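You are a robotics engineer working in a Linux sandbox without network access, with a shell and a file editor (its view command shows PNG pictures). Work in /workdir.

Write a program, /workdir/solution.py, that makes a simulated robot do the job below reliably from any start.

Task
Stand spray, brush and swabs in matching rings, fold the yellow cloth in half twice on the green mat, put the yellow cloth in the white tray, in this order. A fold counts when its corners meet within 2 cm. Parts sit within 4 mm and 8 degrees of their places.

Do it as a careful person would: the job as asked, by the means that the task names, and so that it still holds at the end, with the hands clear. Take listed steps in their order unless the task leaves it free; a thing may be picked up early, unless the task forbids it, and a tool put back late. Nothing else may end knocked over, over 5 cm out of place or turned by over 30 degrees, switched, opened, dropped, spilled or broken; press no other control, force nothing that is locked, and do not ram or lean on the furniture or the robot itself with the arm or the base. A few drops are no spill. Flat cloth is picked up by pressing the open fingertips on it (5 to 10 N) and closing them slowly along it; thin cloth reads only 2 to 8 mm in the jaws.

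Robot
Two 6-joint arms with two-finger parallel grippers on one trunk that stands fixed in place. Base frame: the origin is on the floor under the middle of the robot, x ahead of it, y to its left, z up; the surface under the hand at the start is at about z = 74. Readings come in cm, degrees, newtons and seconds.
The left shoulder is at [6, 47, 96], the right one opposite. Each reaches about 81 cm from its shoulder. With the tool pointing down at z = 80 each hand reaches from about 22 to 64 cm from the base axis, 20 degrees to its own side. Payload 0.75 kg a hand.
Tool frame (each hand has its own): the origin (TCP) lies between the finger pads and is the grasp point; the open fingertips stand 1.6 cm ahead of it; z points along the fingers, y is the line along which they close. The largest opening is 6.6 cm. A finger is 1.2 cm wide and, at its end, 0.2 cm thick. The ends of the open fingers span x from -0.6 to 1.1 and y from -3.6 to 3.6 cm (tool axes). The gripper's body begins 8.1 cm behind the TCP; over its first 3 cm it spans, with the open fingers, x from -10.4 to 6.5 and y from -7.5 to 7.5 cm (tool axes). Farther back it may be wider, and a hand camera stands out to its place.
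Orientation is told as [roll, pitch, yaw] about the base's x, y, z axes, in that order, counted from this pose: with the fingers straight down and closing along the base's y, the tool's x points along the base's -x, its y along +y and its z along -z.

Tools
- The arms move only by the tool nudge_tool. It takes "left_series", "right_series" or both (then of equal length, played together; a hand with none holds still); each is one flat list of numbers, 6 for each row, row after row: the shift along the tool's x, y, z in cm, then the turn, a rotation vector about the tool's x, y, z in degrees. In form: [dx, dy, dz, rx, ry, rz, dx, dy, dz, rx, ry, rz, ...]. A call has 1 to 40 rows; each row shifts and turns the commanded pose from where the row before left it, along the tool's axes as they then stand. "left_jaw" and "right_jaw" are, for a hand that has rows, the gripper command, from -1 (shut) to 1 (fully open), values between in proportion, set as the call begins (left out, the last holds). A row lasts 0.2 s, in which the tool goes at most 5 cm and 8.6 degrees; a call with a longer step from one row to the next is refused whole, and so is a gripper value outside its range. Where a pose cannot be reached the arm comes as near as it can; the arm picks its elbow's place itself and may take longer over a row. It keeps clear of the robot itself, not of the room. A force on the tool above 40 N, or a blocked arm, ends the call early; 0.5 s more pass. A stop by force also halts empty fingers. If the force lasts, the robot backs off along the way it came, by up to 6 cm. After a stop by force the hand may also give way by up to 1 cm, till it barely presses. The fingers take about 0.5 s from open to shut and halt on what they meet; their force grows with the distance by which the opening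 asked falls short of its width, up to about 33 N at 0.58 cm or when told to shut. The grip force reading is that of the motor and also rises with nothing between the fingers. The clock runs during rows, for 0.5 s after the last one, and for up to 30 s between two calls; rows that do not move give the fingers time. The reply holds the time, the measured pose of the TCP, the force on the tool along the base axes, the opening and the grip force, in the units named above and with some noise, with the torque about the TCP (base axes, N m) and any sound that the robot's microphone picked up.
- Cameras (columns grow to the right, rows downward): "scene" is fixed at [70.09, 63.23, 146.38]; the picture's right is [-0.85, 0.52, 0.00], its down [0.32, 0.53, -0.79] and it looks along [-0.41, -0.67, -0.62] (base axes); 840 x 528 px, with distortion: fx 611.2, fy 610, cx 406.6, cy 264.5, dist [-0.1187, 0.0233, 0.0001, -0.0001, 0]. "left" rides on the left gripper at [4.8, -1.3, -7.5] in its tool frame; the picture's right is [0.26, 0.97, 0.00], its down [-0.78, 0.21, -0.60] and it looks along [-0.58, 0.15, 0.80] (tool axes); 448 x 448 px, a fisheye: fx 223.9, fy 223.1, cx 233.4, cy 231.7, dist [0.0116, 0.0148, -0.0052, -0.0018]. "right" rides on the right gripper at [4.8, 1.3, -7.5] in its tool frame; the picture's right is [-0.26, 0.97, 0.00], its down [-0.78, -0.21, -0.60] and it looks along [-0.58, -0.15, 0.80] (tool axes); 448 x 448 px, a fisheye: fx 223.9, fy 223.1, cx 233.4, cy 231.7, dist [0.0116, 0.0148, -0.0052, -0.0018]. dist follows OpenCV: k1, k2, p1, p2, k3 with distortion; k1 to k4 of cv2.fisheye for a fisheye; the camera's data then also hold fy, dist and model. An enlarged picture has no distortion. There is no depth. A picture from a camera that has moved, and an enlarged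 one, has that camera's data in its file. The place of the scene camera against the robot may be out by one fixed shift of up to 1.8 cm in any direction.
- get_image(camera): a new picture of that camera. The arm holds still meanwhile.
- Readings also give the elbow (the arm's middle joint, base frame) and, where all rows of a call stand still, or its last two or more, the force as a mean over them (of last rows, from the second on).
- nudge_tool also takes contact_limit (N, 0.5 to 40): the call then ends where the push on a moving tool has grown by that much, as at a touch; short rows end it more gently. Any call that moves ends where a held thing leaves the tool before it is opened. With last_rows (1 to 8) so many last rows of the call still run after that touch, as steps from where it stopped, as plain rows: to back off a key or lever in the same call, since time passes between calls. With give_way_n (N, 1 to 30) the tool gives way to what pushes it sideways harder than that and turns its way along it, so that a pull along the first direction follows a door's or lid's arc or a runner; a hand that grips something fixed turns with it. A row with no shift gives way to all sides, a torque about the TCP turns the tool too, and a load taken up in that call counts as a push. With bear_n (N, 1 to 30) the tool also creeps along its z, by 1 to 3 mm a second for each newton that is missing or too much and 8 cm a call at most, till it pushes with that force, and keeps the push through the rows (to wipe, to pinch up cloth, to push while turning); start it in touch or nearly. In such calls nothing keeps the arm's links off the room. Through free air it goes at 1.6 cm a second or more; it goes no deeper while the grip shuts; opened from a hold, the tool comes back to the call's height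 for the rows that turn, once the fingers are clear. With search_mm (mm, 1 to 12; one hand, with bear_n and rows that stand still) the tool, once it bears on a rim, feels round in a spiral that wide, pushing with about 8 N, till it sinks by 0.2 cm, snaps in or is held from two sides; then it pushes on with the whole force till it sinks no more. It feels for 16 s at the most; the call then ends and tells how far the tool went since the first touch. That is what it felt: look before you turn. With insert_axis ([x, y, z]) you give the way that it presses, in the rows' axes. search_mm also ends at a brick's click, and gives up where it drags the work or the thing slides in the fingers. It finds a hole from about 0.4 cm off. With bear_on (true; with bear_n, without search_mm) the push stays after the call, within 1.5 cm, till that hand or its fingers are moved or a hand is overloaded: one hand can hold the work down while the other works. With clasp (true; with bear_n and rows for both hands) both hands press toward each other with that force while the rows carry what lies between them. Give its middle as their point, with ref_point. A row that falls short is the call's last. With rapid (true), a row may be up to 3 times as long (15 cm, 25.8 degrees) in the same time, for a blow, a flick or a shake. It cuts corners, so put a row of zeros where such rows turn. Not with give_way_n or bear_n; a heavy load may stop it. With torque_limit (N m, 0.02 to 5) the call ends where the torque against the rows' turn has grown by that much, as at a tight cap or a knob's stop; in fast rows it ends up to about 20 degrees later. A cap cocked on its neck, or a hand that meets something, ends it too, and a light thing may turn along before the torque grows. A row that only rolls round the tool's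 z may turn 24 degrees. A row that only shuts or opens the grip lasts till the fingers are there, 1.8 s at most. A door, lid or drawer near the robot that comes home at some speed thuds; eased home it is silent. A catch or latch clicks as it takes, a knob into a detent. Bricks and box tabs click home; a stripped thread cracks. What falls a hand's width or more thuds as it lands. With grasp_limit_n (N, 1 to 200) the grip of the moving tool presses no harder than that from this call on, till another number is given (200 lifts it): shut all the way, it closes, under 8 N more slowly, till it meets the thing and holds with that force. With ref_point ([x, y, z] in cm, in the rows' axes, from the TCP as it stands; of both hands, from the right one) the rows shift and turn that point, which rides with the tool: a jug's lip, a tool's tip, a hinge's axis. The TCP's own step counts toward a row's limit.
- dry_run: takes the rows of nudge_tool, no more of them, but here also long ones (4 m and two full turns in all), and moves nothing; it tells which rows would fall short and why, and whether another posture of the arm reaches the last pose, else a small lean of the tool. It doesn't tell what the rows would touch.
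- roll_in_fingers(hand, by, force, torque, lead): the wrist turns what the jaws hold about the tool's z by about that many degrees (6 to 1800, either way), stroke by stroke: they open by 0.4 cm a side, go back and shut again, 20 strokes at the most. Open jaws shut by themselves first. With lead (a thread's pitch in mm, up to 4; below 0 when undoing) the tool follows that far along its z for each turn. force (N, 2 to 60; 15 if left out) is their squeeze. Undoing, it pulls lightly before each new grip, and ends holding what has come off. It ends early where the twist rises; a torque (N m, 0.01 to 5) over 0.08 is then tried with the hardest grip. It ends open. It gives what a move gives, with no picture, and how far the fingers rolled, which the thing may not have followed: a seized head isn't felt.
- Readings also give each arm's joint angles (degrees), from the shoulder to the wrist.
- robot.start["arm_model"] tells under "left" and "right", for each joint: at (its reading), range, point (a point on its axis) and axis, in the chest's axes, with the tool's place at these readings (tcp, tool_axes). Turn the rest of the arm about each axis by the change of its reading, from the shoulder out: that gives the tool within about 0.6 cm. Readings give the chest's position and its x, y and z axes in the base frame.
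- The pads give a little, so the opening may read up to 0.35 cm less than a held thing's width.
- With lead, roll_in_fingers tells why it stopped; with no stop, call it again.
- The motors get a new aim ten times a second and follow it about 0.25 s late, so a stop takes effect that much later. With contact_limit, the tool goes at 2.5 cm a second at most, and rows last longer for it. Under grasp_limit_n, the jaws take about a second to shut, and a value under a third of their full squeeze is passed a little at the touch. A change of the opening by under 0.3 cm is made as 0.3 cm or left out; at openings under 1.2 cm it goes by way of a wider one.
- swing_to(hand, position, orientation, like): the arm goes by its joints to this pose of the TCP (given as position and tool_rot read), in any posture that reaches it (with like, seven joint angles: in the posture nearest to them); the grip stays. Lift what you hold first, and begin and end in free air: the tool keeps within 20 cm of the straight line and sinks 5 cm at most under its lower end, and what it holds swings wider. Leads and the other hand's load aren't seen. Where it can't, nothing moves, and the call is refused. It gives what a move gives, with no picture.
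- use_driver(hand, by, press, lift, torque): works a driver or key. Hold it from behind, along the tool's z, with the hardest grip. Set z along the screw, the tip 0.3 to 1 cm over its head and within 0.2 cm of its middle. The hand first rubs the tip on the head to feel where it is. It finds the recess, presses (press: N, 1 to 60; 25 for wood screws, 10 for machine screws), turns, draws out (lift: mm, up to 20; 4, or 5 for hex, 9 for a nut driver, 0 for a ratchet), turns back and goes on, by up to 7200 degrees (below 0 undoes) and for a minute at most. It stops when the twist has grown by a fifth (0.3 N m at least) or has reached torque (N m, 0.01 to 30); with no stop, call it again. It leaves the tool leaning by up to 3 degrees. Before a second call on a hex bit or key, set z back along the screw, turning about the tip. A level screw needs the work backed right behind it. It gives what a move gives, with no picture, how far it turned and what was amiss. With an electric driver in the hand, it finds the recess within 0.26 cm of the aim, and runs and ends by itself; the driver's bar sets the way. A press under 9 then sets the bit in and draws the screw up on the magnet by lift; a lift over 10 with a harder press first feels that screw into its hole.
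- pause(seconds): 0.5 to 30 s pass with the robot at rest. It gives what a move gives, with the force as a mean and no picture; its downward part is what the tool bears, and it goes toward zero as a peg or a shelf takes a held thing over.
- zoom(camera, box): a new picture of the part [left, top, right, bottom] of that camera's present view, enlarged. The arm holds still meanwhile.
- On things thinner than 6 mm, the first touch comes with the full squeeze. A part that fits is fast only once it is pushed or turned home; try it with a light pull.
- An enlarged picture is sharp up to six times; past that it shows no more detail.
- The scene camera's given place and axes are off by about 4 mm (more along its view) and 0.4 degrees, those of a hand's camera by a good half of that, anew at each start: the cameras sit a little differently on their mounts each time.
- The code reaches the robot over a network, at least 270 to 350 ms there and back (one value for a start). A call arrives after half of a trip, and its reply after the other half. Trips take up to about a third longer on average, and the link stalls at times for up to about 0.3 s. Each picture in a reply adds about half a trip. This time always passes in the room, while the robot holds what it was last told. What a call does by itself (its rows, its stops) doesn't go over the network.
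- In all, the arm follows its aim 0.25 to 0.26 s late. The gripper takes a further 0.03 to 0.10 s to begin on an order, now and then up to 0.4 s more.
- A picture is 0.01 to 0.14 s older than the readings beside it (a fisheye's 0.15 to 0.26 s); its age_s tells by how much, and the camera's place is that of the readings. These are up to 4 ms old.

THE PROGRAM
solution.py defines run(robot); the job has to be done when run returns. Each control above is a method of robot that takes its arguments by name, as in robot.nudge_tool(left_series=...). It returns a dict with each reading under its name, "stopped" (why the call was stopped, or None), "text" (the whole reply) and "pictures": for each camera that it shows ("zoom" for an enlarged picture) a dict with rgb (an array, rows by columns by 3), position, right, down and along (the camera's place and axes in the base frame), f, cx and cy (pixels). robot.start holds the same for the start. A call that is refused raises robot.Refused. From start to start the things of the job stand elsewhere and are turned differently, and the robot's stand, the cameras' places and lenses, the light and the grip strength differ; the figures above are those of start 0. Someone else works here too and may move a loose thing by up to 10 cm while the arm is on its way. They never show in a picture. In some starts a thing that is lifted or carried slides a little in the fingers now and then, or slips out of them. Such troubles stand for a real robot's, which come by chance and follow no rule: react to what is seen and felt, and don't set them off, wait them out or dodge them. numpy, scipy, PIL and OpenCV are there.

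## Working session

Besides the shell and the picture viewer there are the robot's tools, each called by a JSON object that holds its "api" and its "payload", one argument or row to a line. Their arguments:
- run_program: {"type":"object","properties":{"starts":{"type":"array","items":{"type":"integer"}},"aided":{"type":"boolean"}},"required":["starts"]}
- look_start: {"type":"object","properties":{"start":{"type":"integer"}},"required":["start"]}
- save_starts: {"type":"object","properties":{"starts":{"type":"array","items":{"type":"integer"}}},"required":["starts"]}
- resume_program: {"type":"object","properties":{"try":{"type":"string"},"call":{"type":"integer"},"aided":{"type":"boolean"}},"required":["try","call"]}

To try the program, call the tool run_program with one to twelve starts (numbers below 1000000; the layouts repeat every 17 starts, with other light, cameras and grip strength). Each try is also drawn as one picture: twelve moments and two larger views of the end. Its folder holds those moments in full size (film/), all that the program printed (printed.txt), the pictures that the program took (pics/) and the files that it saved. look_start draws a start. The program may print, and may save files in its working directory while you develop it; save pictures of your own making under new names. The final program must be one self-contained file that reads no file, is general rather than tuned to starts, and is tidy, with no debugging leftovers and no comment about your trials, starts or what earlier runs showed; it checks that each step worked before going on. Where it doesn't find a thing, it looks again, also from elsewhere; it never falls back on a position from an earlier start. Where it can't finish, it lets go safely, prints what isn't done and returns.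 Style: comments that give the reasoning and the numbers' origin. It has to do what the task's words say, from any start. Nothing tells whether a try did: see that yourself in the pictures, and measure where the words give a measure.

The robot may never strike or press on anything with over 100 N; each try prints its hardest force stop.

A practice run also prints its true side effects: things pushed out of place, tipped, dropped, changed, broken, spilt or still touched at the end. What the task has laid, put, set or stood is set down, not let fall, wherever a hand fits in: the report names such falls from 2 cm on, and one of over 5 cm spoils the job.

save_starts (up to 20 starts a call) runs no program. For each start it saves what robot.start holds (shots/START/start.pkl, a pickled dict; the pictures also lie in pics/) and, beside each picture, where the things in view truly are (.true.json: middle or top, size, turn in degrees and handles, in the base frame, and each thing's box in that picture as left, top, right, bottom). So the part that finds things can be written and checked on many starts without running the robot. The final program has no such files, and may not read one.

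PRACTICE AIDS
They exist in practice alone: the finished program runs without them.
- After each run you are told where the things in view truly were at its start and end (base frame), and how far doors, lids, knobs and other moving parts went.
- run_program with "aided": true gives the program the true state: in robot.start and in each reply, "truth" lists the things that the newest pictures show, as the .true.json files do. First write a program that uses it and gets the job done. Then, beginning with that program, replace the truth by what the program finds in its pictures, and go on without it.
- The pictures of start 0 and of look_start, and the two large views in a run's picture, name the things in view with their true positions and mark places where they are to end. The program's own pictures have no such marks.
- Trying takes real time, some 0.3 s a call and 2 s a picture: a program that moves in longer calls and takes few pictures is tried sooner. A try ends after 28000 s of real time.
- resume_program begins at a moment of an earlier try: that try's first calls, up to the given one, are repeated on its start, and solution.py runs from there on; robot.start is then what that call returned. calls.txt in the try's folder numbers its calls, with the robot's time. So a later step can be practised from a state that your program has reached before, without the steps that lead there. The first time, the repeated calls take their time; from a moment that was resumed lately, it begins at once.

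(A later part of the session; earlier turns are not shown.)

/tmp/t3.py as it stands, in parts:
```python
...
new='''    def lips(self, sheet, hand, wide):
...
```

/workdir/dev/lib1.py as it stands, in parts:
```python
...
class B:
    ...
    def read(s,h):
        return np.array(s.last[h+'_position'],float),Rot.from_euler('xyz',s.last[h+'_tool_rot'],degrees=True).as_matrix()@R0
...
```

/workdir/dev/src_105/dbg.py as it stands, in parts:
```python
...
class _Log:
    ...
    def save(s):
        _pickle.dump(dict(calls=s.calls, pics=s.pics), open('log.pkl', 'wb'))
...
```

{"api": "run_program", "payload": {
  "starts": [100247,100248,100249,100250,100251,100252,100253,100254,100255,100256,100259,100260]
}}

```text
start 100247: the program ran to its end; ended at 431 s after 233 calls; force stops 0; side effects: none; picture: runs/105_start100247/film.png
truly, at the start (base frame, cm): screen spray middle [65.6, -42.1, 79.6], turned 99.0 degrees; dust brush middle [62.4, -29.7, 78.2], turned -149.0 degrees; swab tube middle [59.4, -42.3, 78.0], turned 51.0 degrees; yellow cloth middle [46.4, 0.3, 74.3], its own corners [[29.2, 16.6, 74.3], [30.3, -15.7, 74.3], [62.6, -15.3, 74.3], [61.5, 17.0, 74.3]], 100% lying open; green mat top [47.3, -2.0, 74.2], turned 90.0 degrees; white tray top [39.1, -35.0, 74.4], turned 90.0 degrees; battery cell middle [34.8, -53.0, 75.5], turned -90.0 degrees; battery cell middle [38.8, -53.0, 75.5], turned 90.0 degrees; battery cell middle [42.8, -53.0, 75.5], turned 90.0 degrees; battery cell middle [46.8, -53.0, 75.5], turned -90.0 degrees; cell rest middle [44.8, -53.0, 74.5], turned -90.0 degrees; white tray middle [41.8, -35.0, 75.7], turned -90.0 degrees; battery cell middle [50.8, -53.0, 75.5], turned -90.0 degrees;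 battery cell middle [54.8, -53.0, 75.5], turned 90.0 degrees; lower battery shell middle [44.8, -74.0, 74.6], turned -90.0 degrees; upper battery shell middle [56.3, -74.0, 74.7], turned -90.0 degrees
truly, at the end (base frame, cm): screen spray middle [51.3, -28.2, 80.0], turned 127.0 degrees; dust brush middle [51.3, -34.7, 78.6], turned -157.0 degrees; swab tube middle [51.5, -40.9, 78.4], turned 88.0 degrees; yellow cloth middle [39.2, -33.0, 74.9], its own corners [[47.6, -26.8, 74.5], [47.9, -26.9, 74.9], [47.1, -24.7, 74.8], [47.2, -25.9, 74.6]], 27% lying open; green mat top [47.3, -2.0, 74.2], turned 90.0 degrees; white tray top [38.6, -34.7, 74.4], turned 91.0 degrees; white tray middle [41.3, -34.7, 75.7], turned -89.0 degrees; battery cell middle [34.8, -53.0, 75.5], turned -90.0 degrees; battery cell middle [38.8, -53.0, 75.5], turned 90.0 degrees; battery cell middle [42.8, -53.0, 75.5], turned 90.0 degrees; cell rest middle [44.8, -53.0, 74.5], turned -90.0 degrees; battery cell middle [46.8, -53.0, 75.5], turned -90.0 degrees; port board middle [48.8, 48.8, 75.6], turned -90.0 degrees; battery cell middle [50.8, -53.0, 75.5], turned -90.0 degrees; loudspeaker middle [54.7, 48.8, 75.7], turned -90.0 degrees; battery cell middle [54.8, -53.0, 75.5], turned 90.0 degrees
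The job is done.

start 100248: the program ran to its end; ended at 435 s after 234 calls; force stops 0; side effects: none; picture: runs/105_start100248/film.png
truly, at the start (base frame, cm): screen spray middle [60.3, -24.6, 79.6], turned 162.0 degrees; dust brush middle [66.1, -20.1, 78.2], turned 82.0 degrees; swab tube middle [71.7, -24.4, 78.0], turned -24.0 degrees; yellow cloth middle [45.5, 6.0, 74.3], its own corners [[27.3, 21.2, 74.3], [30.4, -11.0, 74.3], [62.6, -8.5, 74.3], [59.5, 23.6, 74.3]], 100% lying open; green mat top [47.3, 8.0, 74.2], turned 90.0 degrees; white tray top [39.1, -25.0, 74.4], turned 90.0 degrees; white tray middle [41.8, -25.0, 75.7], turned -90.0 degrees; battery cell middle [34.8, -43.0, 75.5], turned -90.0 degrees; battery cell middle [38.8, -43.0, 75.5], turned 90.0 degrees; battery cell middle [42.8, -43.0, 75.5], turned 90.0 degrees; battery cell middle [46.8, -43.0, 75.5], turned -90.0 degrees; cell rest middle [44.8, -43.0, 74.5], turned -90.0 degrees; battery cell middle [50.8, -43.0, 75.5], turned -90.0 degrees; battery cell middle [54.8, -43.0, 75.5], turned 90.0 degrees
truly, at the end (base frame, cm): screen spray middle [52.0, -18.6, 80.0], turned 167.0 degrees; dust brush middle [51.8, -25.2, 78.6], turned 103.0 degrees; swab tube middle [51.8, -31.4, 78.4], turned 2.0 degrees; yellow cloth middle [38.6, -25.1, 74.9], its own corners [[46.8, -17.9, 74.5], [47.1, -18.0, 74.9], [46.7, -17.7, 74.8], [46.4, -18.0, 74.7]], 27% lying open; green mat top [47.3, 8.0, 74.2], turned 90.0 degrees; white tray top [39.0, -25.0, 74.4], turned 90.0 degrees; white tray middle [41.7, -25.0, 75.7], turned -90.0 degrees; battery cell middle [34.8, -43.0, 75.5], turned -90.0 degrees; battery cell middle [38.8, -43.0, 75.5],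 turned 90.0 degrees; battery cell middle [42.8, -43.0, 75.5], turned 90.0 degrees; cell rest middle [44.8, -43.0, 74.5], turned -90.0 degrees; battery cell middle [46.8, -43.0, 75.5], turned -90.0 degrees; port board middle [48.8, 58.8, 75.6], turned -90.0 degrees; battery cell middle [50.8, -43.0, 75.5], turned -90.0 degrees; battery cell middle [54.8, -43.0, 75.5], turned 90.0 degrees; phone battery middle [48.7, 65.4, 75.7], turned -90.0 degrees
The job is done.

start 100249: the program ran to its end; ended at 415 s after 225 calls; force stops 0; side effects: none; picture: runs/105_start100249/film.png
truly, at the start (base frame, cm): screen spray middle [61.4, -45.0, 79.6], turned 40.0 degrees; dust brush middle [69.0, -16.5, 78.2], turned 88.0 degrees; swab tube middle [67.9, -31.0, 78.0], turned -88.0 degrees; yellow cloth middle [46.0, 7.0, 74.3], its own corners [[27.6, 22.0, 74.3], [31.1, -10.2, 74.3], [63.3, -7.4, 74.3], [59.8, 24.8, 74.3]], 100% lying open; green mat top [47.3, 8.0, 74.2], turned 90.0 degrees; white tray top [39.1, -25.0, 74.4], turned 90.0 degrees; battery cell middle [42.8, -43.0, 75.5], turned 90.0 degrees; battery cell middle [46.8, -43.0, 75.5], turned -90.0 degrees; battery cell middle [38.8, -43.0, 75.5], turned 90.0 degrees; battery cell middle [50.8, -43.0, 75.5], turned -90.0 degrees; cell rest middle [44.8, -43.0, 74.5], turned -90.0 degrees; battery cell middle [34.8, -43.0, 75.5], turned -90.0 degrees; battery cell middle [54.8, -43.0, 75.5], turned 90.0 degrees; white tray middle [41.8, -25.0, 75.7], turned -90.0 degrees; lower battery shell middle [44.8, -64.0, 74.6], turned -90.0 degrees; upper battery shell middle [56.3, -64.0, 74.7], turned -90.0 degrees
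truly, at the end (base frame, cm): screen spray middle [51.9, -18.5, 80.0], turned 70.0 degrees; dust brush middle [52.0, -25.1, 78.6], turned 117.0 degrees; swab tube middle [51.8, -31.4, 78.4], turned -59.0 degrees; yellow cloth middle [38.7, -25.3, 74.9], its own corners [[46.7, -18.1, 74.5], [46.8, -18.2, 75.0], [47.1, -18.1, 74.8], [46.3, -17.7, 74.6]], 27% lying open; green mat top [47.3, 8.0, 74.2], turned 90.0 degrees; white tray top [39.1, -25.0, 74.4], turned 90.0 degrees; white tray middle [41.8, -25.0, 75.7], turned -90.0 degrees; battery cell middle [34.8, -43.0, 75.5], turned -90.0 degrees; battery cell middle [38.8, -43.0, 75.5], turned 90.0 degrees; battery cell middle [42.8, -43.0, 75.5], turned 90.0 degrees; cell rest middle [44.8, -43.0, 74.5], turned -90.0 degrees; battery cell middle [46.8, -43.0, 75.5], turned -90.0 degrees; port board middle [48.8, 58.8, 75.6], turned -90.0 degrees; battery cell middle [50.8, -43.0, 75.5], turned -90.0 degrees; battery cell middle [54.8, -43.0, 75.5], turned 90.0 degrees; loudspeaker middle [54.7, 58.8, 75.7], turned -90.0 degrees
The job is done.

start 100250: the program ran to its end; ended at 471 s after 270 calls; force stops 0; side effects: none; picture: runs/105_start100250/film.png
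truly, at the start (base frame, cm): screen spray middle [67.2, -24.4, 79.6], turned -13.0 degrees; dust brush middle [61.3, -25.4, 78.2], turned -84.0 degrees; swab tube middle [62.6, -31.8, 78.0], turned 173.0 degrees; yellow cloth middle [46.0, 10.0, 74.3], its own corners [[29.6, 26.9, 74.3], [29.3, -5.4, 74.3], [61.6, -6.2, 74.3], [61.8, 26.1, 74.3]], 100% lying open; green mat top [47.3, 8.0, 74.2], turned 90.0 degrees; white tray top [39.1, -25.0, 74.4], turned 90.0 degrees; battery cell middle [42.8, -43.0, 75.5], turned 90.0 degrees; battery cell middle [46.8, -43.0, 75.5], turned -90.0 degrees; battery cell middle [38.8, -43.0, 75.5], turned 90.0 degrees; battery cell middle [50.8, -43.0, 75.5], turned -90.0 degrees; battery cell middle [34.8, -43.0, 75.5], turned -90.0 degrees; cell rest middle [44.8, -43.0, 74.5], turned -90.0 degrees; battery cell middle [54.8, -43.0, 75.5], turned 90.0 degrees; white tray middle [41.8, -25.0, 75.7], turned -90.0 degrees; lower battery shell middle [44.8, -64.0, 74.6], turned -90.0 degrees; upper battery shell middle [56.3, -64.0, 74.7], turned -90.0 degrees
truly, at the end (base frame, cm): screen spray middle [51.9, -18.8, 80.0], turned 20.0 degrees; dust brush middle [52.0, -25.3, 78.6], turned -39.0 degrees; swab tube middle [51.9, -31.5, 78.4], turned -159.0 degrees; yellow cloth middle [38.6, -24.7, 74.9], its own corners [[46.8, -17.6, 74.5], [47.0, -17.5, 74.9], [46.4, -16.5, 74.8], [46.0, -17.6, 74.7]], 27% lying open; green mat top [47.3, 8.0, 74.2], turned 90.0 degrees; white tray top [39.1, -25.1, 74.4], turned 90.0 degrees; white tray middle [41.8, -25.1, 75.7], turned -90.0 degrees; battery cell middle [34.8, -43.0, 75.5], turned -90.0 degrees; battery cell middle [38.8, -43.0, 75.5], turned 90.0 degrees; battery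 cell middle [42.8, -43.0, 75.5], turned 90.0 degrees; cell rest middle [44.8, -43.0, 74.5], turned -90.0 degrees; battery cell middle [46.8, -43.0, 75.5], turned -90.0 degrees; port board middle [48.8, 58.8, 75.6], turned -90.0 degrees; battery cell middle [50.8, -43.0, 75.5], turned -90.0 degrees; battery cell middle [54.8, -43.0, 75.5], turned 90.0 degrees; loudspeaker middle [54.7, 58.8, 75.7], turned -90.0 degrees
The job is done.

start 100251: the program ran to its end; ended at 469 s after 259 calls; force stops 0; side effects: none; picture: runs/105_start100251/film.png
truly, at the start (base frame, cm): screen spray middle [71.4, -23.9, 79.6], turned 0.0 degrees; dust brush middle [58.7, -35.9, 78.2], turned -178.0 degrees; swab tube middle [58.8, -26.3, 78.0], turned -145.0 degrees; yellow cloth middle [50.5, -1.5, 74.3], its own corners [[31.9, 13.1, 74.3], [35.9, -18.9, 74.3], [68.0, -15.5, 74.3], [64.0, 16.5, 74.3]], 100% lying open; green mat top [47.3, -2.0, 74.2], turned 90.0 degrees; white tray top [39.1, -35.0, 74.4], turned 90.0 degrees; white tray middle [41.8, -35.0, 75.7], turned -90.0 degrees; battery cell middle [42.8, -53.0, 75.5], turned 90.0 degrees; battery cell middle [38.8, -53.0, 75.5], turned 90.0 degrees; battery cell middle [46.8, -53.0, 75.5], turned -90.0 degrees; battery cell middle [34.8, -53.0, 75.5], turned -90.0 degrees; cell rest middle [44.8, -53.0, 74.5], turned -90.0 degrees; battery cell middle [50.8, -53.0, 75.5], turned -90.0 degrees; battery cell middle [54.8, -53.0, 75.5], turned 90.0 degrees; lower battery shell middle [44.8, -74.0, 74.6], turned -90.0 degrees
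truly, at the end (base frame, cm): screen spray middle [51.9, -28.6, 80.0], turned -22.0 degrees; dust brush middle [51.8, -35.1, 78.6], turned -159.0 degrees; swab tube middle [51.9, -41.3, 78.4], turned 160.0 degrees; yellow cloth middle [38.6, -34.9, 74.9], its own corners [[46.8, -27.9, 74.5], [46.9, -27.7, 74.9], [46.5, -26.6, 74.9], [46.2, -27.9, 74.7]], 27% lying open; green mat top [47.3, -2.0, 74.2], turned 90.0 degrees; white tray top [39.0, -35.0, 74.4], turned 90.0 degrees; white tray middle [41.7, -35.0, 75.7], turned -90.0 degrees; battery cell middle [34.8, -53.0, 75.5], turned -90.0 degrees; battery cell middle [38.8, -53.0, 75.5], turned 90.0 degrees; battery cell middle [42.8, -53.0, 75.5], turned 90.0 degrees; cell rest middle [44.8, -53.0, 74.5], turned -90.0 degrees; battery cell middle [46.8, -53.0, 75.5], turned -90.0 degrees; port board middle [48.8, 48.8, 75.6], turned -90.0 degrees; battery cell middle [50.8, -53.0, 75.5], turned -90.0 degrees; battery cell middle [54.8, -53.0, 75.5], turned 90.0 degrees; loudspeaker middle [54.7, 48.8, 75.7], turned -90.0 degrees
The job is done.

start 100252: the program ran to its end; ended at 504 s after 279 calls; force stops 0; side effects: none; picture: runs/105_start100252/film.png
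truly, at the start (base frame, cm): screen spray middle [63.0, -22.0, 79.6], turned 85.0 degrees; dust brush middle [58.3, -20.8, 78.2], turned 3.0 degrees; swab tube middle [67.3, -28.1, 78.0], turned 127.0 degrees; yellow cloth middle [45.0, 7.6, 74.3], its own corners [[26.8, 22.7, 74.3], [30.0, -9.4, 74.3], [62.2, -6.9, 74.3], [58.9, 25.3, 74.3]], 100% lying open; green mat top [47.3, 8.0, 74.2], turned 90.0 degrees; white tray top [39.1, -25.0, 74.4], turned 90.0 degrees; battery cell middle [38.8, -43.0, 75.5], turned 90.0 degrees; battery cell middle [34.8, -43.0, 75.5], turned -90.0 degrees; battery cell middle [42.8, -43.0, 75.5], turned 90.0 degrees; white tray middle [41.8, -25.0, 75.7], turned -90.0 degrees; battery cell middle [46.8, -43.0, 75.5], turned -90.0 degrees; cell rest middle [44.8, -43.0, 74.5], turned -90.0 degrees; battery cell middle [50.8, -43.0, 75.5], turned -90.0 degrees; battery cell middle [54.8, -43.0, 75.5], turned 90.0 degrees
truly, at the end (base frame, cm): screen spray middle [51.9, -18.5, 80.0], turned 130.0 degrees; dust brush middle [51.9, -25.2, 78.6], turned -48.0 degrees; swab tube middle [51.8, -31.4, 78.4], turned 149.0 degrees; yellow cloth middle [38.5, -24.9, 74.9], its own corners [[46.4, -17.3, 74.5], [46.5, -17.3, 74.9], [46.2, -16.2, 74.9], [45.3, -17.4, 74.7]], 28% lying open; green mat top [47.3, 8.0, 74.2], turned 90.0 degrees; white tray top [39.1, -25.0, 74.4], turned 90.0 degrees; white tray middle [41.8, -25.0, 75.7], turned -90.0 degrees; battery cell middle [34.8, -43.0, 75.5], turned -90.0 degrees; battery cell middle [38.8, -43.0, 75.5], turned 90.0 degrees; battery cell middle [42.8, -43.0, 75.5], turned 90.0 degrees; cell rest middle [44.8, -43.0, 74.5], turned -90.0 degrees; battery cell middle [46.8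, -43.0, 75.5], turned -90.0 degrees; port board middle [48.8, 58.8, 75.6], turned -90.0 degrees; battery cell middle [50.8, -43.0, 75.5], turned -90.0 degrees; loudspeaker middle [54.7, 58.8, 75.7], turned -90.0 degrees; battery cell middle [54.8, -43.0, 75.5], turned 90.0 degrees
The job is done.

start 100253: the program ran to its end; ended at 464 s after 262 calls; force stops 0; side effects: none; picture: runs/105_start100253/film.png
truly, at the start (base frame, cm): screen spray middle [63.7, -40.5, 79.6], turned -136.0 degrees; dust brush middle [59.7, -25.6, 78.2], turned -145.0 degrees; swab tube middle [68.8, -22.5, 78.0], turned -136.0 degrees; yellow cloth middle [47.5, 6.2, 74.3], its own corners [[29.7, 21.9, 74.3], [32.0, -10.4, 74.3], [64.2, -8.8, 74.3], [62.0, 23.4, 74.3]], 100% lying open; green mat top [47.3, 3.0, 74.2], turned 90.0 degrees; white tray top [39.1, -30.0, 74.4], turned 90.0 degrees; minus contact middle [35.6, -88.1, 75.5], turned -90.0 degrees; bridge contact middle [42.2, -88.1, 75.5], turned -90.0 degrees; lower battery shell middle [44.8, -69.0, 74.6], turned -90.0 degrees; contact rest middle [44.8, -90.5, 74.5], turned -90.0 degrees; battery cell middle [34.8, -48.0, 75.5], turned -90.0 degrees; upper battery shell middle [56.3, -69.0, 74.7], turned -90.0 degrees; battery cell middle [38.8, -48.0, 75.5], turned 90.0 degrees; white tray middle [41.8, -30.0, 75.7], turned -90.0 degrees; battery cell middle [42.8, -48.0, 75.5], turned 90.0 degrees; cell rest middle [44.8, -48.0, 74.5], turned -90.0 degrees
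truly, at the end (base frame, cm): screen spray middle [51.9, -23.5, 80.0], turned -115.0 degrees; dust brush middle [52.0, -30.2, 78.6], turned 171.0 degrees; swab tube middle [51.8, -36.4, 78.4], turned -118.0 degrees; yellow cloth middle [38.4, -29.6, 74.9], its own corners [[46.7, -22.1, 74.5], [46.8, -22.9, 74.9], [46.4, -22.1, 74.8], [46.1, -22.5, 74.7]], 26% lying open; green mat top [47.3, 3.0, 74.2], turned 90.0 degrees; white tray top [39.1, -30.0, 74.4], turned 90.0 degrees; white tray middle [41.8, -30.0, 75.7], turned -90.0 degrees; battery cell middle [34.8, -48.0, 75.5], turned -90.0 degrees; battery cell middle [38.8, -48.0, 75.5], turned 90.0 degrees; battery cell middle [42.8, -48.0, 75.5], turned 90.0 degrees; port board middle [48.8, 53.8, 75.6], turned -90.0 degrees; cell rest middle [44.8, -48.0, 74.5], turned -90.0 degrees; battery cell middle [46.8, -48.0, 75.5], turned -90.0 degrees; battery cell middle [50.8, -48.0, 75.5], turned -90.0 degrees; loudspeaker middle [54.7, 53.8, 75.7], turned -90.0 degrees; battery cell middle [54.8, -48.0, 75.5], turned 90.0 degrees
The job is done.

start 100254: the program ran to its end; ended at 403 s after 223 calls; force stops 0; side effects: none; picture: runs/105_start100254/film.png
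truly, at the start (base frame, cm): screen spray middle [72.9, -24.1, 79.6], turned 88.0 degrees; dust brush middle [60.4, -28.3, 78.2], turned -36.0 degrees; swab tube middle [61.7, -41.7, 78.0], turned 133.0 degrees; yellow cloth middle [48.7, -3.0, 74.3], its own corners [[29.2, 10.5, 74.3], [35.2, -21.3, 74.3], [67.0, -16.0, 74.3], [61.1, 15.8, 74.3]], 100% lying open; green mat top [47.3, -2.0, 74.2], turned 90.0 degrees; white tray top [39.1, -35.0, 74.4], turned 90.0 degrees; white tray middle [41.8, -35.0, 75.7], turned -90.0 degrees; battery cell middle [34.8, -53.0, 75.5], turned -90.0 degrees; battery cell middle [38.8, -53.0, 75.5], turned 90.0 degrees; battery cell middle [42.8, -53.0, 75.5], turned 90.0 degrees; battery cell middle [46.8, -53.0, 75.5], turned -90.0 degrees; cell rest middle [44.8, -53.0, 74.5], turned -90.0 degrees; battery cell middle [50.8, -53.0, 75.5], turned -90.0 degrees; battery cell middle [54.8, -53.0, 75.5], turned 90.0 degrees
truly, at the end (base frame, cm): screen spray middle [51.9, -28.6, 80.0], turned 67.0 degrees; dust brush middle [51.9, -35.3, 78.6], turned -74.0 degrees; swab tube middle [51.9, -41.5, 78.4], turned 169.0 degrees; yellow cloth middle [38.9, -35.5, 74.9], its own corners [[47.1, -28.4, 74.5], [47.1, -28.2, 75.0], [47.2, -27.7, 74.8], [46.2, -28.2, 74.7]], 27% lying open; green mat top [47.3, -2.0, 74.2], turned 90.0 degrees; white tray top [39.1, -35.0, 74.4], turned 90.0 degrees; white tray middle [41.8, -35.0, 75.7], turned -90.0 degrees; battery cell middle [34.8, -53.0, 75.5], turned -90.0 degrees; battery cell middle [38.8, -53.0, 75.5], turned 90.0 degrees; battery cell middle [42.8, -53.0, 75.5], turned 90.0 degrees; cell rest middle [44.8, -53.0, 74.5], turned -90.0 degrees; battery cell middle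 [46.8, -53.0, 75.5], turned -90.0 degrees; port board middle [48.8, 48.8, 75.6], turned -90.0 degrees; battery cell middle [50.8, -53.0, 75.5], turned -90.0 degrees; battery cell middle [54.8, -53.0, 75.5], turned 90.0 degrees; phone battery middle [48.7, 55.4, 75.7], turned -90.0 degrees
The job is done.

start 100255: the program ran to its end; ended at 462 s after 270 calls; force stops 0; side effects: none; picture: runs/105_start100255/film.png
truly, at the start (base frame, cm): screen spray middle [61.7, -24.2, 79.6], turned 8.0 degrees; dust brush middle [62.6, -29.8, 78.2], turned 40.0 degrees; swab tube middle [70.8, -25.1, 78.0], turned -26.0 degrees; yellow cloth middle [49.1, 4.6, 74.3], its own corners [[30.7, 19.5, 74.3], [34.2, -12.6, 74.3], [66.4, -9.7, 74.3], [62.9, 22.4, 74.3]], 100% lying open; green mat top [47.3, 8.0, 74.2], turned 90.0 degrees; white tray top [39.1, -25.0, 74.4], turned 90.0 degrees; white tray middle [41.8, -25.0, 75.7], turned -90.0 degrees; battery cell middle [34.8, -43.0, 75.5], turned -90.0 degrees; battery cell middle [38.8, -43.0, 75.5], turned 90.0 degrees; battery cell middle [42.8, -43.0, 75.5], turned 90.0 degrees; battery cell middle [46.8, -43.0, 75.5], turned -90.0 degrees; cell rest middle [44.8, -43.0, 74.5], turned -90.0 degrees; battery cell middle [50.8, -43.0, 75.5], turned -90.0 degrees; battery cell middle [54.8, -43.0, 75.5], turned 90.0 degrees
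truly, at the end (base frame, cm): screen spray middle [52.0, -18.6, 80.0], turned 59.0 degrees; dust brush middle [52.0, -25.2, 78.6], turned 65.0 degrees; swab tube middle [51.9, -31.4, 78.4], turned -1.0 degrees; yellow cloth middle [38.8, -24.1, 74.9], its own corners [[47.2, -17.0, 74.5], [47.5, -17.7, 74.9], [47.0, -16.5, 74.8], [46.6, -17.0, 74.7]], 27% lying open; green mat top [47.3, 8.0, 74.2], turned 90.0 degrees; white tray top [39.1, -25.0, 74.4], turned 90.0 degrees; white tray middle [41.8, -25.0, 75.7], turned -90.0 degrees; battery cell middle [34.8, -43.0, 75.5], turned -90.0 degrees; battery cell middle [38.8, -43.0, 75.5], turned 90.0 degrees; battery cell middle [42.8, -43.0, 75.5], turned 90.0 degrees; cell rest middle [44.8, -43.0, 74.5], turned -90.0 degrees; battery cell middle [46.8, -43.0, 75.5], turned -90.0 degrees; port board middle [48.8, 58.8, 75.6], turned -90.0 degrees; battery cell middle [50.8, -43.0, 75.5], turned -90.0 degrees; loudspeaker middle [54.7, 58.8, 75.7], turned -90.0 degrees; battery cell middle [54.8, -43.0, 75.5], turned 90.0 degrees
The job is done.

start 100256: the program ran to its end; ended at 407 s after 223 calls; force stops 0; side effects: none; picture: runs/105_start100256/film.png
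truly, at the start (base frame, cm): screen spray middle [67.1, -28.9, 79.6], turned -89.0 degrees; dust brush middle [61.1, -39.8, 78.2], turned 88.0 degrees; swab tube middle [60.5, -25.8, 78.0], turned -92.0 degrees; yellow cloth middle [49.2, 7.8, 74.3], its own corners [[32.6, 24.6, 74.3], [32.7, -7.7, 74.3], [65.0, -8.3, 74.3], [64.9, 24.0, 74.3]], 100% lying open; green mat top [47.3, 8.0, 74.2], turned 90.0 degrees; white tray top [39.1, -25.0, 74.4], turned 90.0 degrees; battery cell middle [34.8, -43.0, 75.5], turned -90.0 degrees; battery cell middle [38.8, -43.0, 75.5], turned 90.0 degrees; battery cell middle [42.8, -43.0, 75.5], turned 90.0 degrees; white tray middle [41.8, -25.0, 75.7], turned -90.0 degrees; battery cell middle [46.8, -43.0, 75.5], turned -90.0 degrees; cell rest middle [44.8, -43.0, 74.5], turned -90.0 degrees; battery cell middle [50.8, -43.0, 75.5], turned -90.0 degrees; battery cell middle [54.8, -43.0, 75.5], turned 90.0 degrees; lower battery shell middle [44.8, -64.0, 74.6], turned -90.0 degrees; upper battery shell middle [56.3, -64.0, 74.7], turned -90.0 degrees
truly, at the end (base frame, cm): screen spray middle [51.9, -18.7, 80.0], turned -60.0 degrees; dust brush middle [51.9, -25.1, 78.6], turned 127.0 degrees; swab tube middle [51.9, -31.3, 78.4], turned -124.0 degrees; yellow cloth middle [38.7, -25.7, 74.9], its own corners [[47.2, -18.1, 74.5], [46.7, -18.9, 75.0], [46.5, -18.2, 74.9], [46.4, -18.2, 74.7]], 26% lying open; green mat top [47.3, 8.0, 74.2], turned 90.0 degrees; white tray top [39.1, -25.0, 74.4], turned 90.0 degrees; white tray middle [41.8, -25.0, 75.7], turned -90.0 degrees; battery cell middle [34.8, -43.0, 75.5], turned -90.0 degrees; battery cell middle [38.8, -43.0, 75.5], turned 90.0 degrees; battery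 cell middle [42.8, -43.0, 75.5], turned 90.0 degrees; cell rest middle [44.8, -43.0, 74.5], turned -90.0 degrees; battery cell middle [46.8, -43.0, 75.5], turned -90.0 degrees; port board middle [48.8, 58.8, 75.6], turned -90.0 degrees; battery cell middle [50.8, -43.0, 75.5], turned -90.0 degrees; loudspeaker middle [54.7, 58.8, 75.7], turned -90.0 degrees; battery cell middle [54.8, -43.0, 75.5], turned 90.0 degrees
The job is done.

start 100259: the program ran to its end; ended at 412 s after 223 calls; force stops 0; side effects: none; picture: runs/105_start100259/film.png
truly, at the start (base frame, cm): screen spray middle [68.1, -14.7, 79.6], turned 152.0 degrees; dust brush middle [72.3, -28.3, 78.2], turned -13.0 degrees; swab tube middle [62.2, -30.9, 78.0], turned -96.0 degrees; yellow cloth middle [45.4, 7.4, 74.3], its own corners [[27.6, 23.0, 74.3], [29.9, -9.2, 74.3], [62.2, -7.6, 74.3], [59.8, 24.7, 74.3]], 100% lying open; green mat top [47.3, 8.0, 74.2], turned 90.0 degrees; white tray top [39.1, -25.0, 74.4], turned 90.0 degrees; minus contact middle [35.6, -83.1, 75.5], turned -90.0 degrees; bridge contact middle [42.2, -83.1, 75.5], turned -90.0 degrees; contact rest middle [44.8, -85.5, 74.5], turned -90.0 degrees; lower battery shell middle [44.8, -64.0, 74.6], turned -90.0 degrees; white tray middle [41.8, -25.0, 75.7], turned -90.0 degrees; upper battery shell middle [56.3, -64.0, 74.7], turned -90.0 degrees; battery cell middle [34.8, -43.0, 75.5], turned -90.0 degrees; battery cell middle [38.8, -43.0, 75.5], turned 90.0 degrees; battery cell middle [42.8, -43.0, 75.5], turned 90.0 degrees
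truly, at the end (base frame, cm): screen spray middle [52.1, -18.7, 80.0], turned 132.0 degrees; dust brush middle [52.1, -25.2, 78.6], turned 3.0 degrees; swab tube middle [51.9, -31.4, 78.4], turned -68.0 degrees; yellow cloth middle [38.9, -25.1, 74.9], its own corners [[46.8, -17.6, 74.5], [46.6, -17.4, 75.0], [46.6, -17.4, 74.8], [46.4, -17.3, 74.6]], 27% lying open; green mat top [47.3, 8.0, 74.2], turned 90.0 degrees; white tray top [39.1, -25.0, 74.4], turned 90.0 degrees; white tray middle [41.8, -25.0, 75.7], turned -90.0 degrees; battery cell middle [34.8, -43.0, 75.5], turned -90.0 degrees; battery cell middle [38.8, -43.0, 75.5], turned 90.0 degrees; battery cell middle [42.8, -43.0, 75.5], turned 90.0 degrees; cell rest middle [44.8, -43.0, 74.5], turned -90.0 degrees; battery cell middle [46.8, -43.0, 75.5], turned -90.0 degrees; port board middle [48.8, 58.8, 75.6], turned -90.0 degrees; battery cell middle [50.8, -43.0, 75.5], turned -90.0 degrees; battery cell middle [54.8, -43.0, 75.5], turned 90.0 degrees; loudspeaker middle [54.7, 58.8, 75.7], turned -90.0 degrees
The job is done.

start 100260: the program ran to its end; ended at 472 s after 258 calls; force stops 0; side effects: none; picture: runs/105_start100260/film.png
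truly, at the start (base frame, cm): screen spray middle [59.4, -21.9, 79.6], turned -11.0 degrees; dust brush middle [61.1, -36.8, 78.2], turned 155.0 degrees; swab tube middle [58.9, -27.8, 78.0], turned -26.0 degrees; yellow cloth middle [45.3, 7.2, 74.3], its own corners [[26.5, 21.6, 74.3], [31.0, -10.4, 74.3], [63.0, -6.6, 74.3], [58.5, 25.4, 74.3]], 100% lying open; green mat top [47.3, 8.0, 74.2], turned 90.0 degrees; white tray top [39.1, -25.0, 74.4], turned 90.0 degrees; battery cell middle [38.8, -43.0, 75.5], turned 90.0 degrees; battery cell middle [42.8, -43.0, 75.5], turned 90.0 degrees; white tray middle [41.8, -25.0, 75.7], turned -90.0 degrees; battery cell middle [34.8, -43.0, 75.5], turned -90.0 degrees; battery cell middle [46.8, -43.0, 75.5], turned -90.0 degrees; cell rest middle [44.8, -43.0, 74.5], turned -90.0 degrees; battery cell middle [50.8, -43.0, 75.5], turned -90.0 degrees; battery cell middle [54.8, -43.0, 75.5], turned 90.0 degrees; lower battery shell middle [44.8, -64.0, 74.6], turned -90.0 degrees; upper battery shell middle [56.3, -64.0, 74.7], turned -90.0 degrees
truly, at the end (base frame, cm): screen spray middle [51.9, -18.7, 80.0], turned 52.0 degrees; dust brush middle [51.9, -25.3, 78.6], turned -170.0 degrees; swab tube middle [51.9, -31.5, 78.4], turned -54.0 degrees; yellow cloth middle [38.7, -25.4, 74.9], its own corners [[46.8, -18.2, 74.5], [46.9, -18.2, 74.9], [46.5, -17.1, 74.9], [46.1, -18.2, 74.7]], 27% lying open; green mat top [47.3, 8.0, 74.2], turned 90.0 degrees; white tray top [39.1, -25.0, 74.4], turned 90.0 degrees; white tray middle [41.8, -25.0, 75.7], turned -90.0 degrees; battery cell middle [34.8, -43.0, 75.5], turned -90.0 degrees; battery cell middle [38.8, -43.0, 75.5], turned 90.0 degrees; battery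 cell middle [42.8, -43.0, 75.5], turned 90.0 degrees; cell rest middle [44.8, -43.0, 74.5], turned -90.0 degrees; battery cell middle [46.8, -43.0, 75.5], turned -90.0 degrees; port board middle [48.8, 58.8, 75.6], turned -90.0 degrees; battery cell middle [50.8, -43.0, 75.5], turned -90.0 degrees; loudspeaker middle [54.7, 58.8, 75.7], turned -90.0 degrees; battery cell middle [54.8, -43.0, 75.5], turned 90.0 degrees
The job is done.
```

```bash
cd /workdir; tail -48 runs/105_start100247/calls.txt | cut -c1-100 | tr '\n' ';'; python3 - <<'E'
from PIL import Image, ImageDraw
import glob
W=380
im=Image.new('RGB',(W*4,W*3))
fs=sorted(glob.glob(f'runs/105_start100247/pics/*.png'))
fs=[f for f in fs if int(f.split('/')[-1][:3])>205]
print([f.split('/')[-1][:-4] for f in fs])
fs=[f for f in fs if 'zoom' in f or 'right' in f]
for i,f in enumerate(fs[:12]):
    t=Image.open(f).resize((W,W)); ImageDraw.Draw(t).text((3,3),f.split('/')[-1][:-4],fill=(255,0,0))
    im.paste(t,((i%4)*W,(i//4)*W))
im.save('/tmp/z.png')
E
```

```text
186 327.8 s get_image;187 328.4 s get_image;188 336.5 s nudge_tool;189 336.8 s get_image;190 339.6 s nudge_tool;191 341.9 s nudge_tool;192 343.1 s nudge_tool;193 344.4 s nudge_tool;194 345.6 s nudge_tool;195 347.4 s nudge_tool;196 348.8 s nudge_tool;197 350.1 s nudge_tool;198 357.9 s nudge_tool;199 363.0 s nudge_tool;200 364.6 s nudge_tool;201 365.9 s nudge_tool;202 367.5 s nudge_tool;203 369.4 s nudge_tool;204 371.2 s nudge_tool;205 373.9 s nudge_tool;206 374.2 s get_image;207 374.7 s get_image;208 377.6 s nudge_tool;209 377.9 s get_image;210 378.4 s zoom;211 382.9 s nudge_tool;212 383.3 s get_image;213 386.1 s nudge_tool;214 388.4 s nudge_tool;215 389.8 s nudge_tool;216 390.8 s nudge_tool;217 392.5 s nudge_tool;218 396.3 s nudge_tool;219 396.7 s get_image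;220 397.2 s zoom;221 401.3 s nudge_tool;222 401.6 s get_image;223 407.4 s nudge_tool;224 407.7 s get_image;225 413.3 s nudge_tool;226 413.7 s get_image;227 419.1 s nudge_tool;228 419.4 s get_image;229 422.4 s nudge_tool;230 422.7 s get_image;231 426.7 s nudge_tool;232 427.0 s get_image;233 431.1 s nudge_tool;['211_left', '212_zoom', '214_left', '215_right', '216_scene', '219_right', '220_scene', '222_right', '241_right', '242_scene', '244_right', '245_zoom', '247_right', '255_right', '256_zoom', '258_right', '260_right', '262_right', '265_right', '267_right', '269_right']
```

View /tmp/z.png

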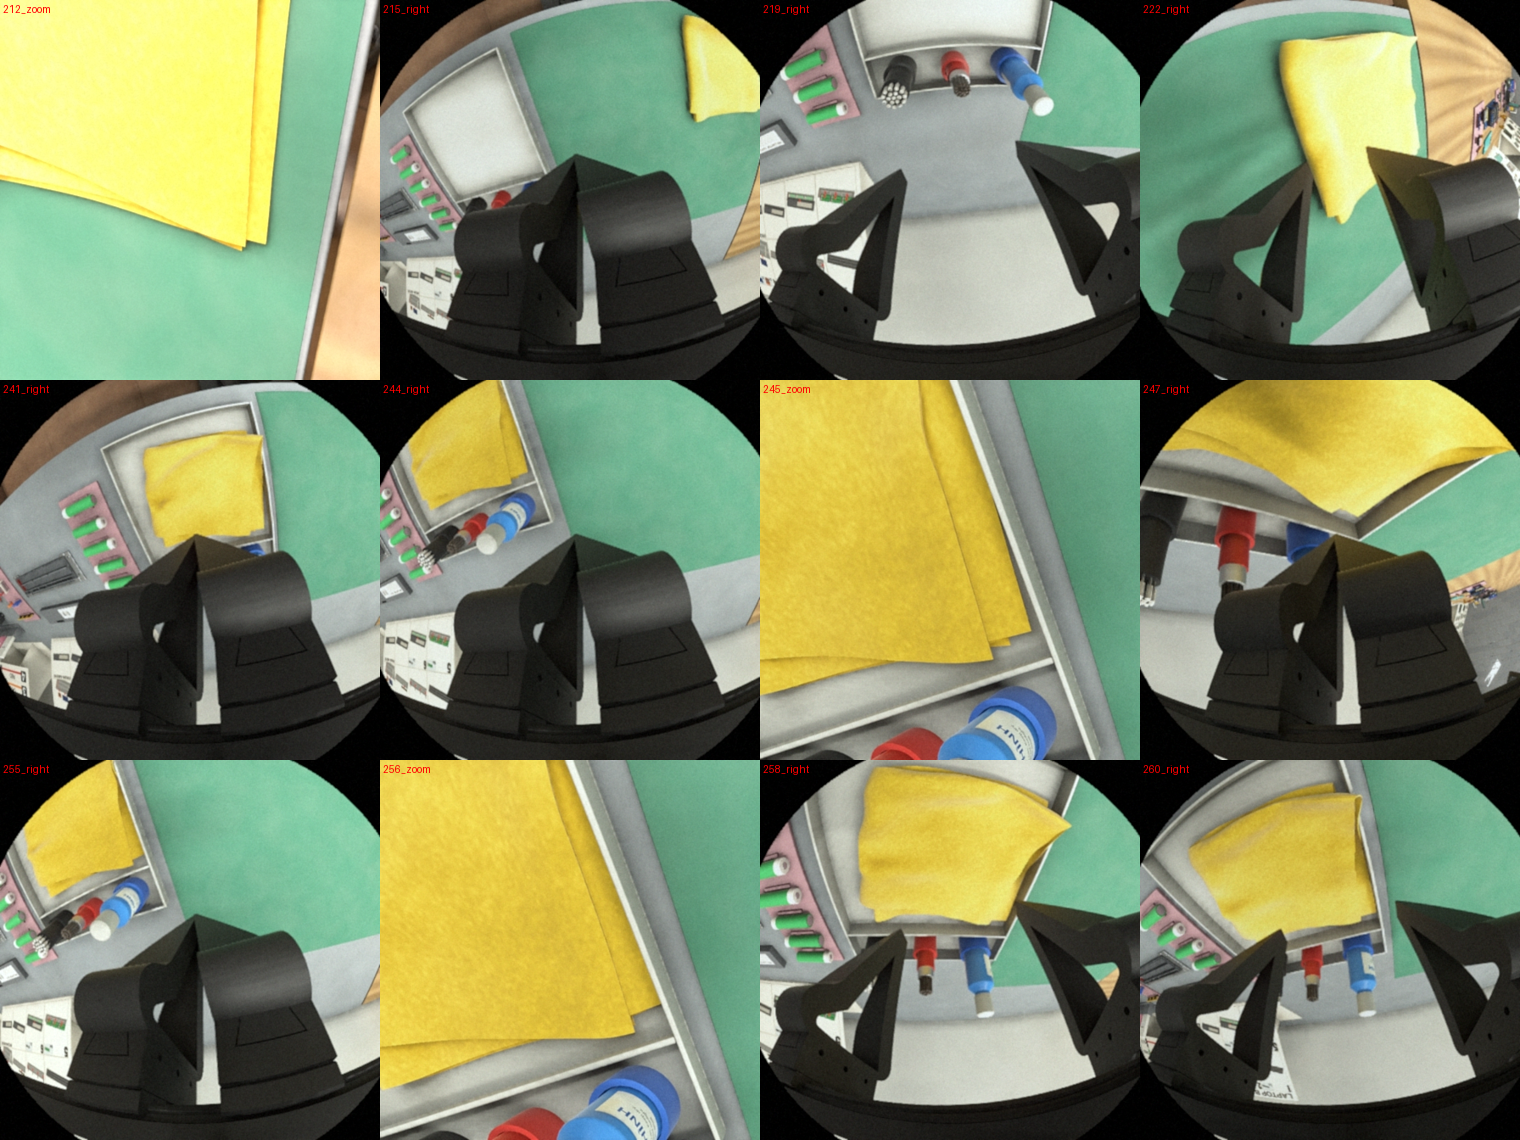

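View /workdir/runs/105_start100247/film.png

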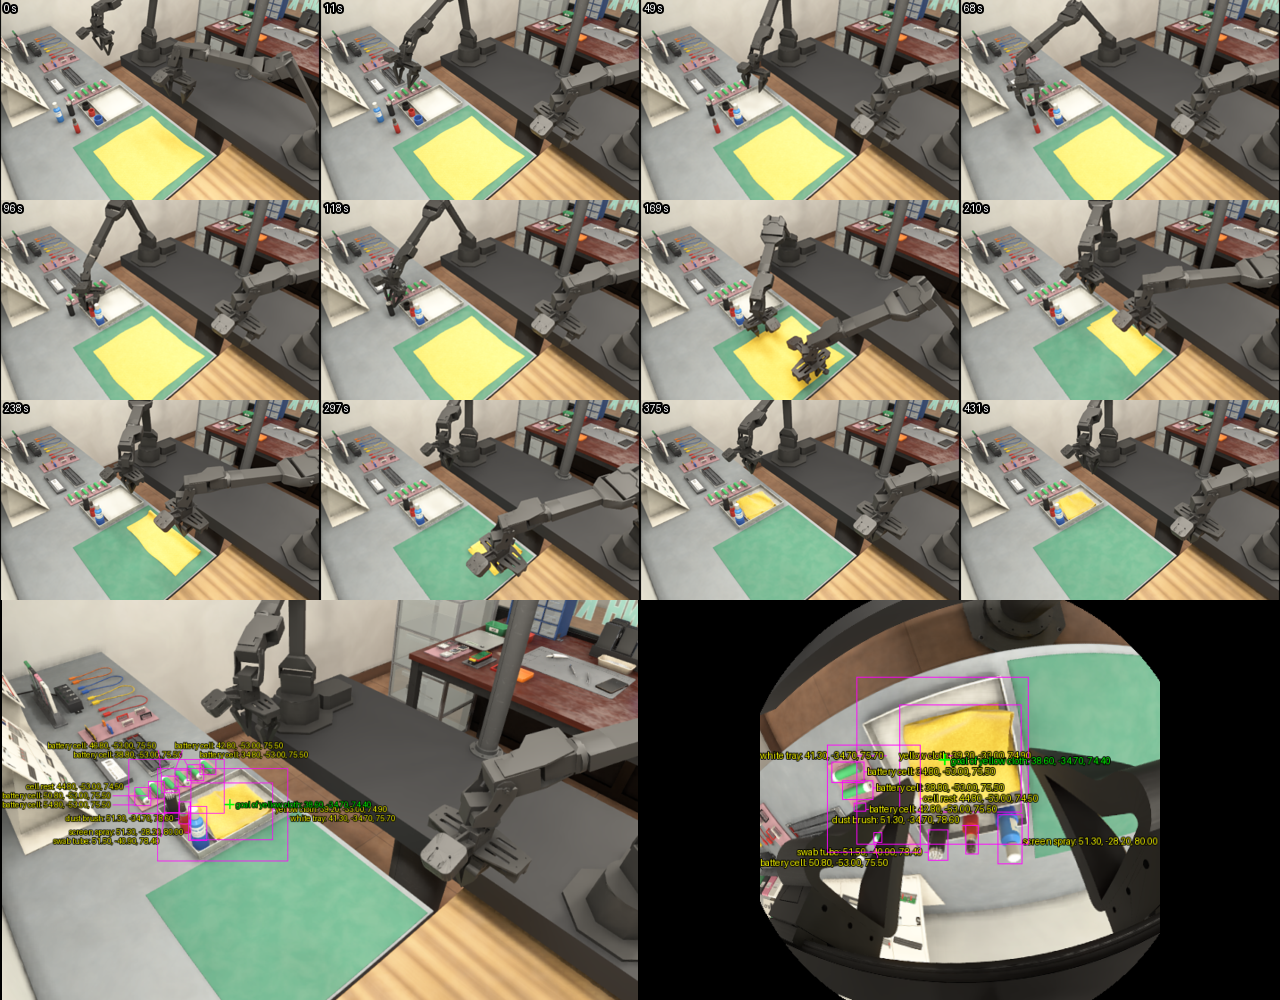

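```bash
cd /workdir && cmp solution.py /tmp/solution_105.py && echo same && wc solution.py && python3 -c "import ast;ast.parse(open('solution.py').read());print('parses')" && grep -nE "open\(|pickle|truth|imwrite|\.save\(" solution.py | head
```

```text
same
  2171  15604 117210 solution.py
parses
```

```bash
cd /workdir && grep -nEi "trial|earlier run|start [0-9]|run [0-9]{2,}|debug|TODO|tries|practice" solution.py | head -20; sed -n 1,45p solution.py; ls -d runs/* tries/* 2>/dev/null | tail -3
```

```text
1826:        """The touches of the left and right hand. One that has caught the cloth waits while the other tries again."""
"""Stand spray, brush and swabs in their rings, fold the yellow cloth twice, and put it in the white tray.

The arms are soft and their readings are off by millimetres and degrees, so everything is measured by the camera
of the hand that is to touch it, just before it does. The green mat and the tray are the landmarks by which the
hands learn their own errors. Each step is checked, by the jaws' opening or in a picture, before the next begins.
"""
import copy
import re
from itertools import product

import cv2
import numpy as np
from scipy.spatial import cKDTree
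from scipy.spatial.transform import Rotation

# Lengths are in cm and angles in degrees throughout. A pose is a pair (point, 3 x 3 axes).
UP = np.array([0.0, 0.0, 1.0])
FINGERS_DOWN = np.diag([-1.0, 1.0, -1.0])   # the tool's axes at roll = pitch = yaw = 0
TABLE = 74.0                                # the world's heights are counted from the table top
MAT_TOP, MAT_SIZE = TABLE + 0.2, 41.6       # measured on the mat
MAT_COLOUR = np.array([0.65, 1.0, 0.8])     # its red, green and blue in neutral light


class Trouble(Exception):
    """A step could not be finished; the message says which."""


# ---------------------------------------------------------------- geometry

def unit(v):
    return v / (np.linalg.norm(v, axis=-1, keepdims=True) + 1e-12)


def length(v):
    return np.linalg.norm(v, axis=-1)


def turn(vector):
    return Rotation.from_rotvec(vector, degrees=True).as_matrix()


def turn_vector(matrix):
    return Rotation.from_matrix(matrix).as_rotvec(degrees=True)


runs/105_start100256
runs/105_start100259
runs/105_start100260
```

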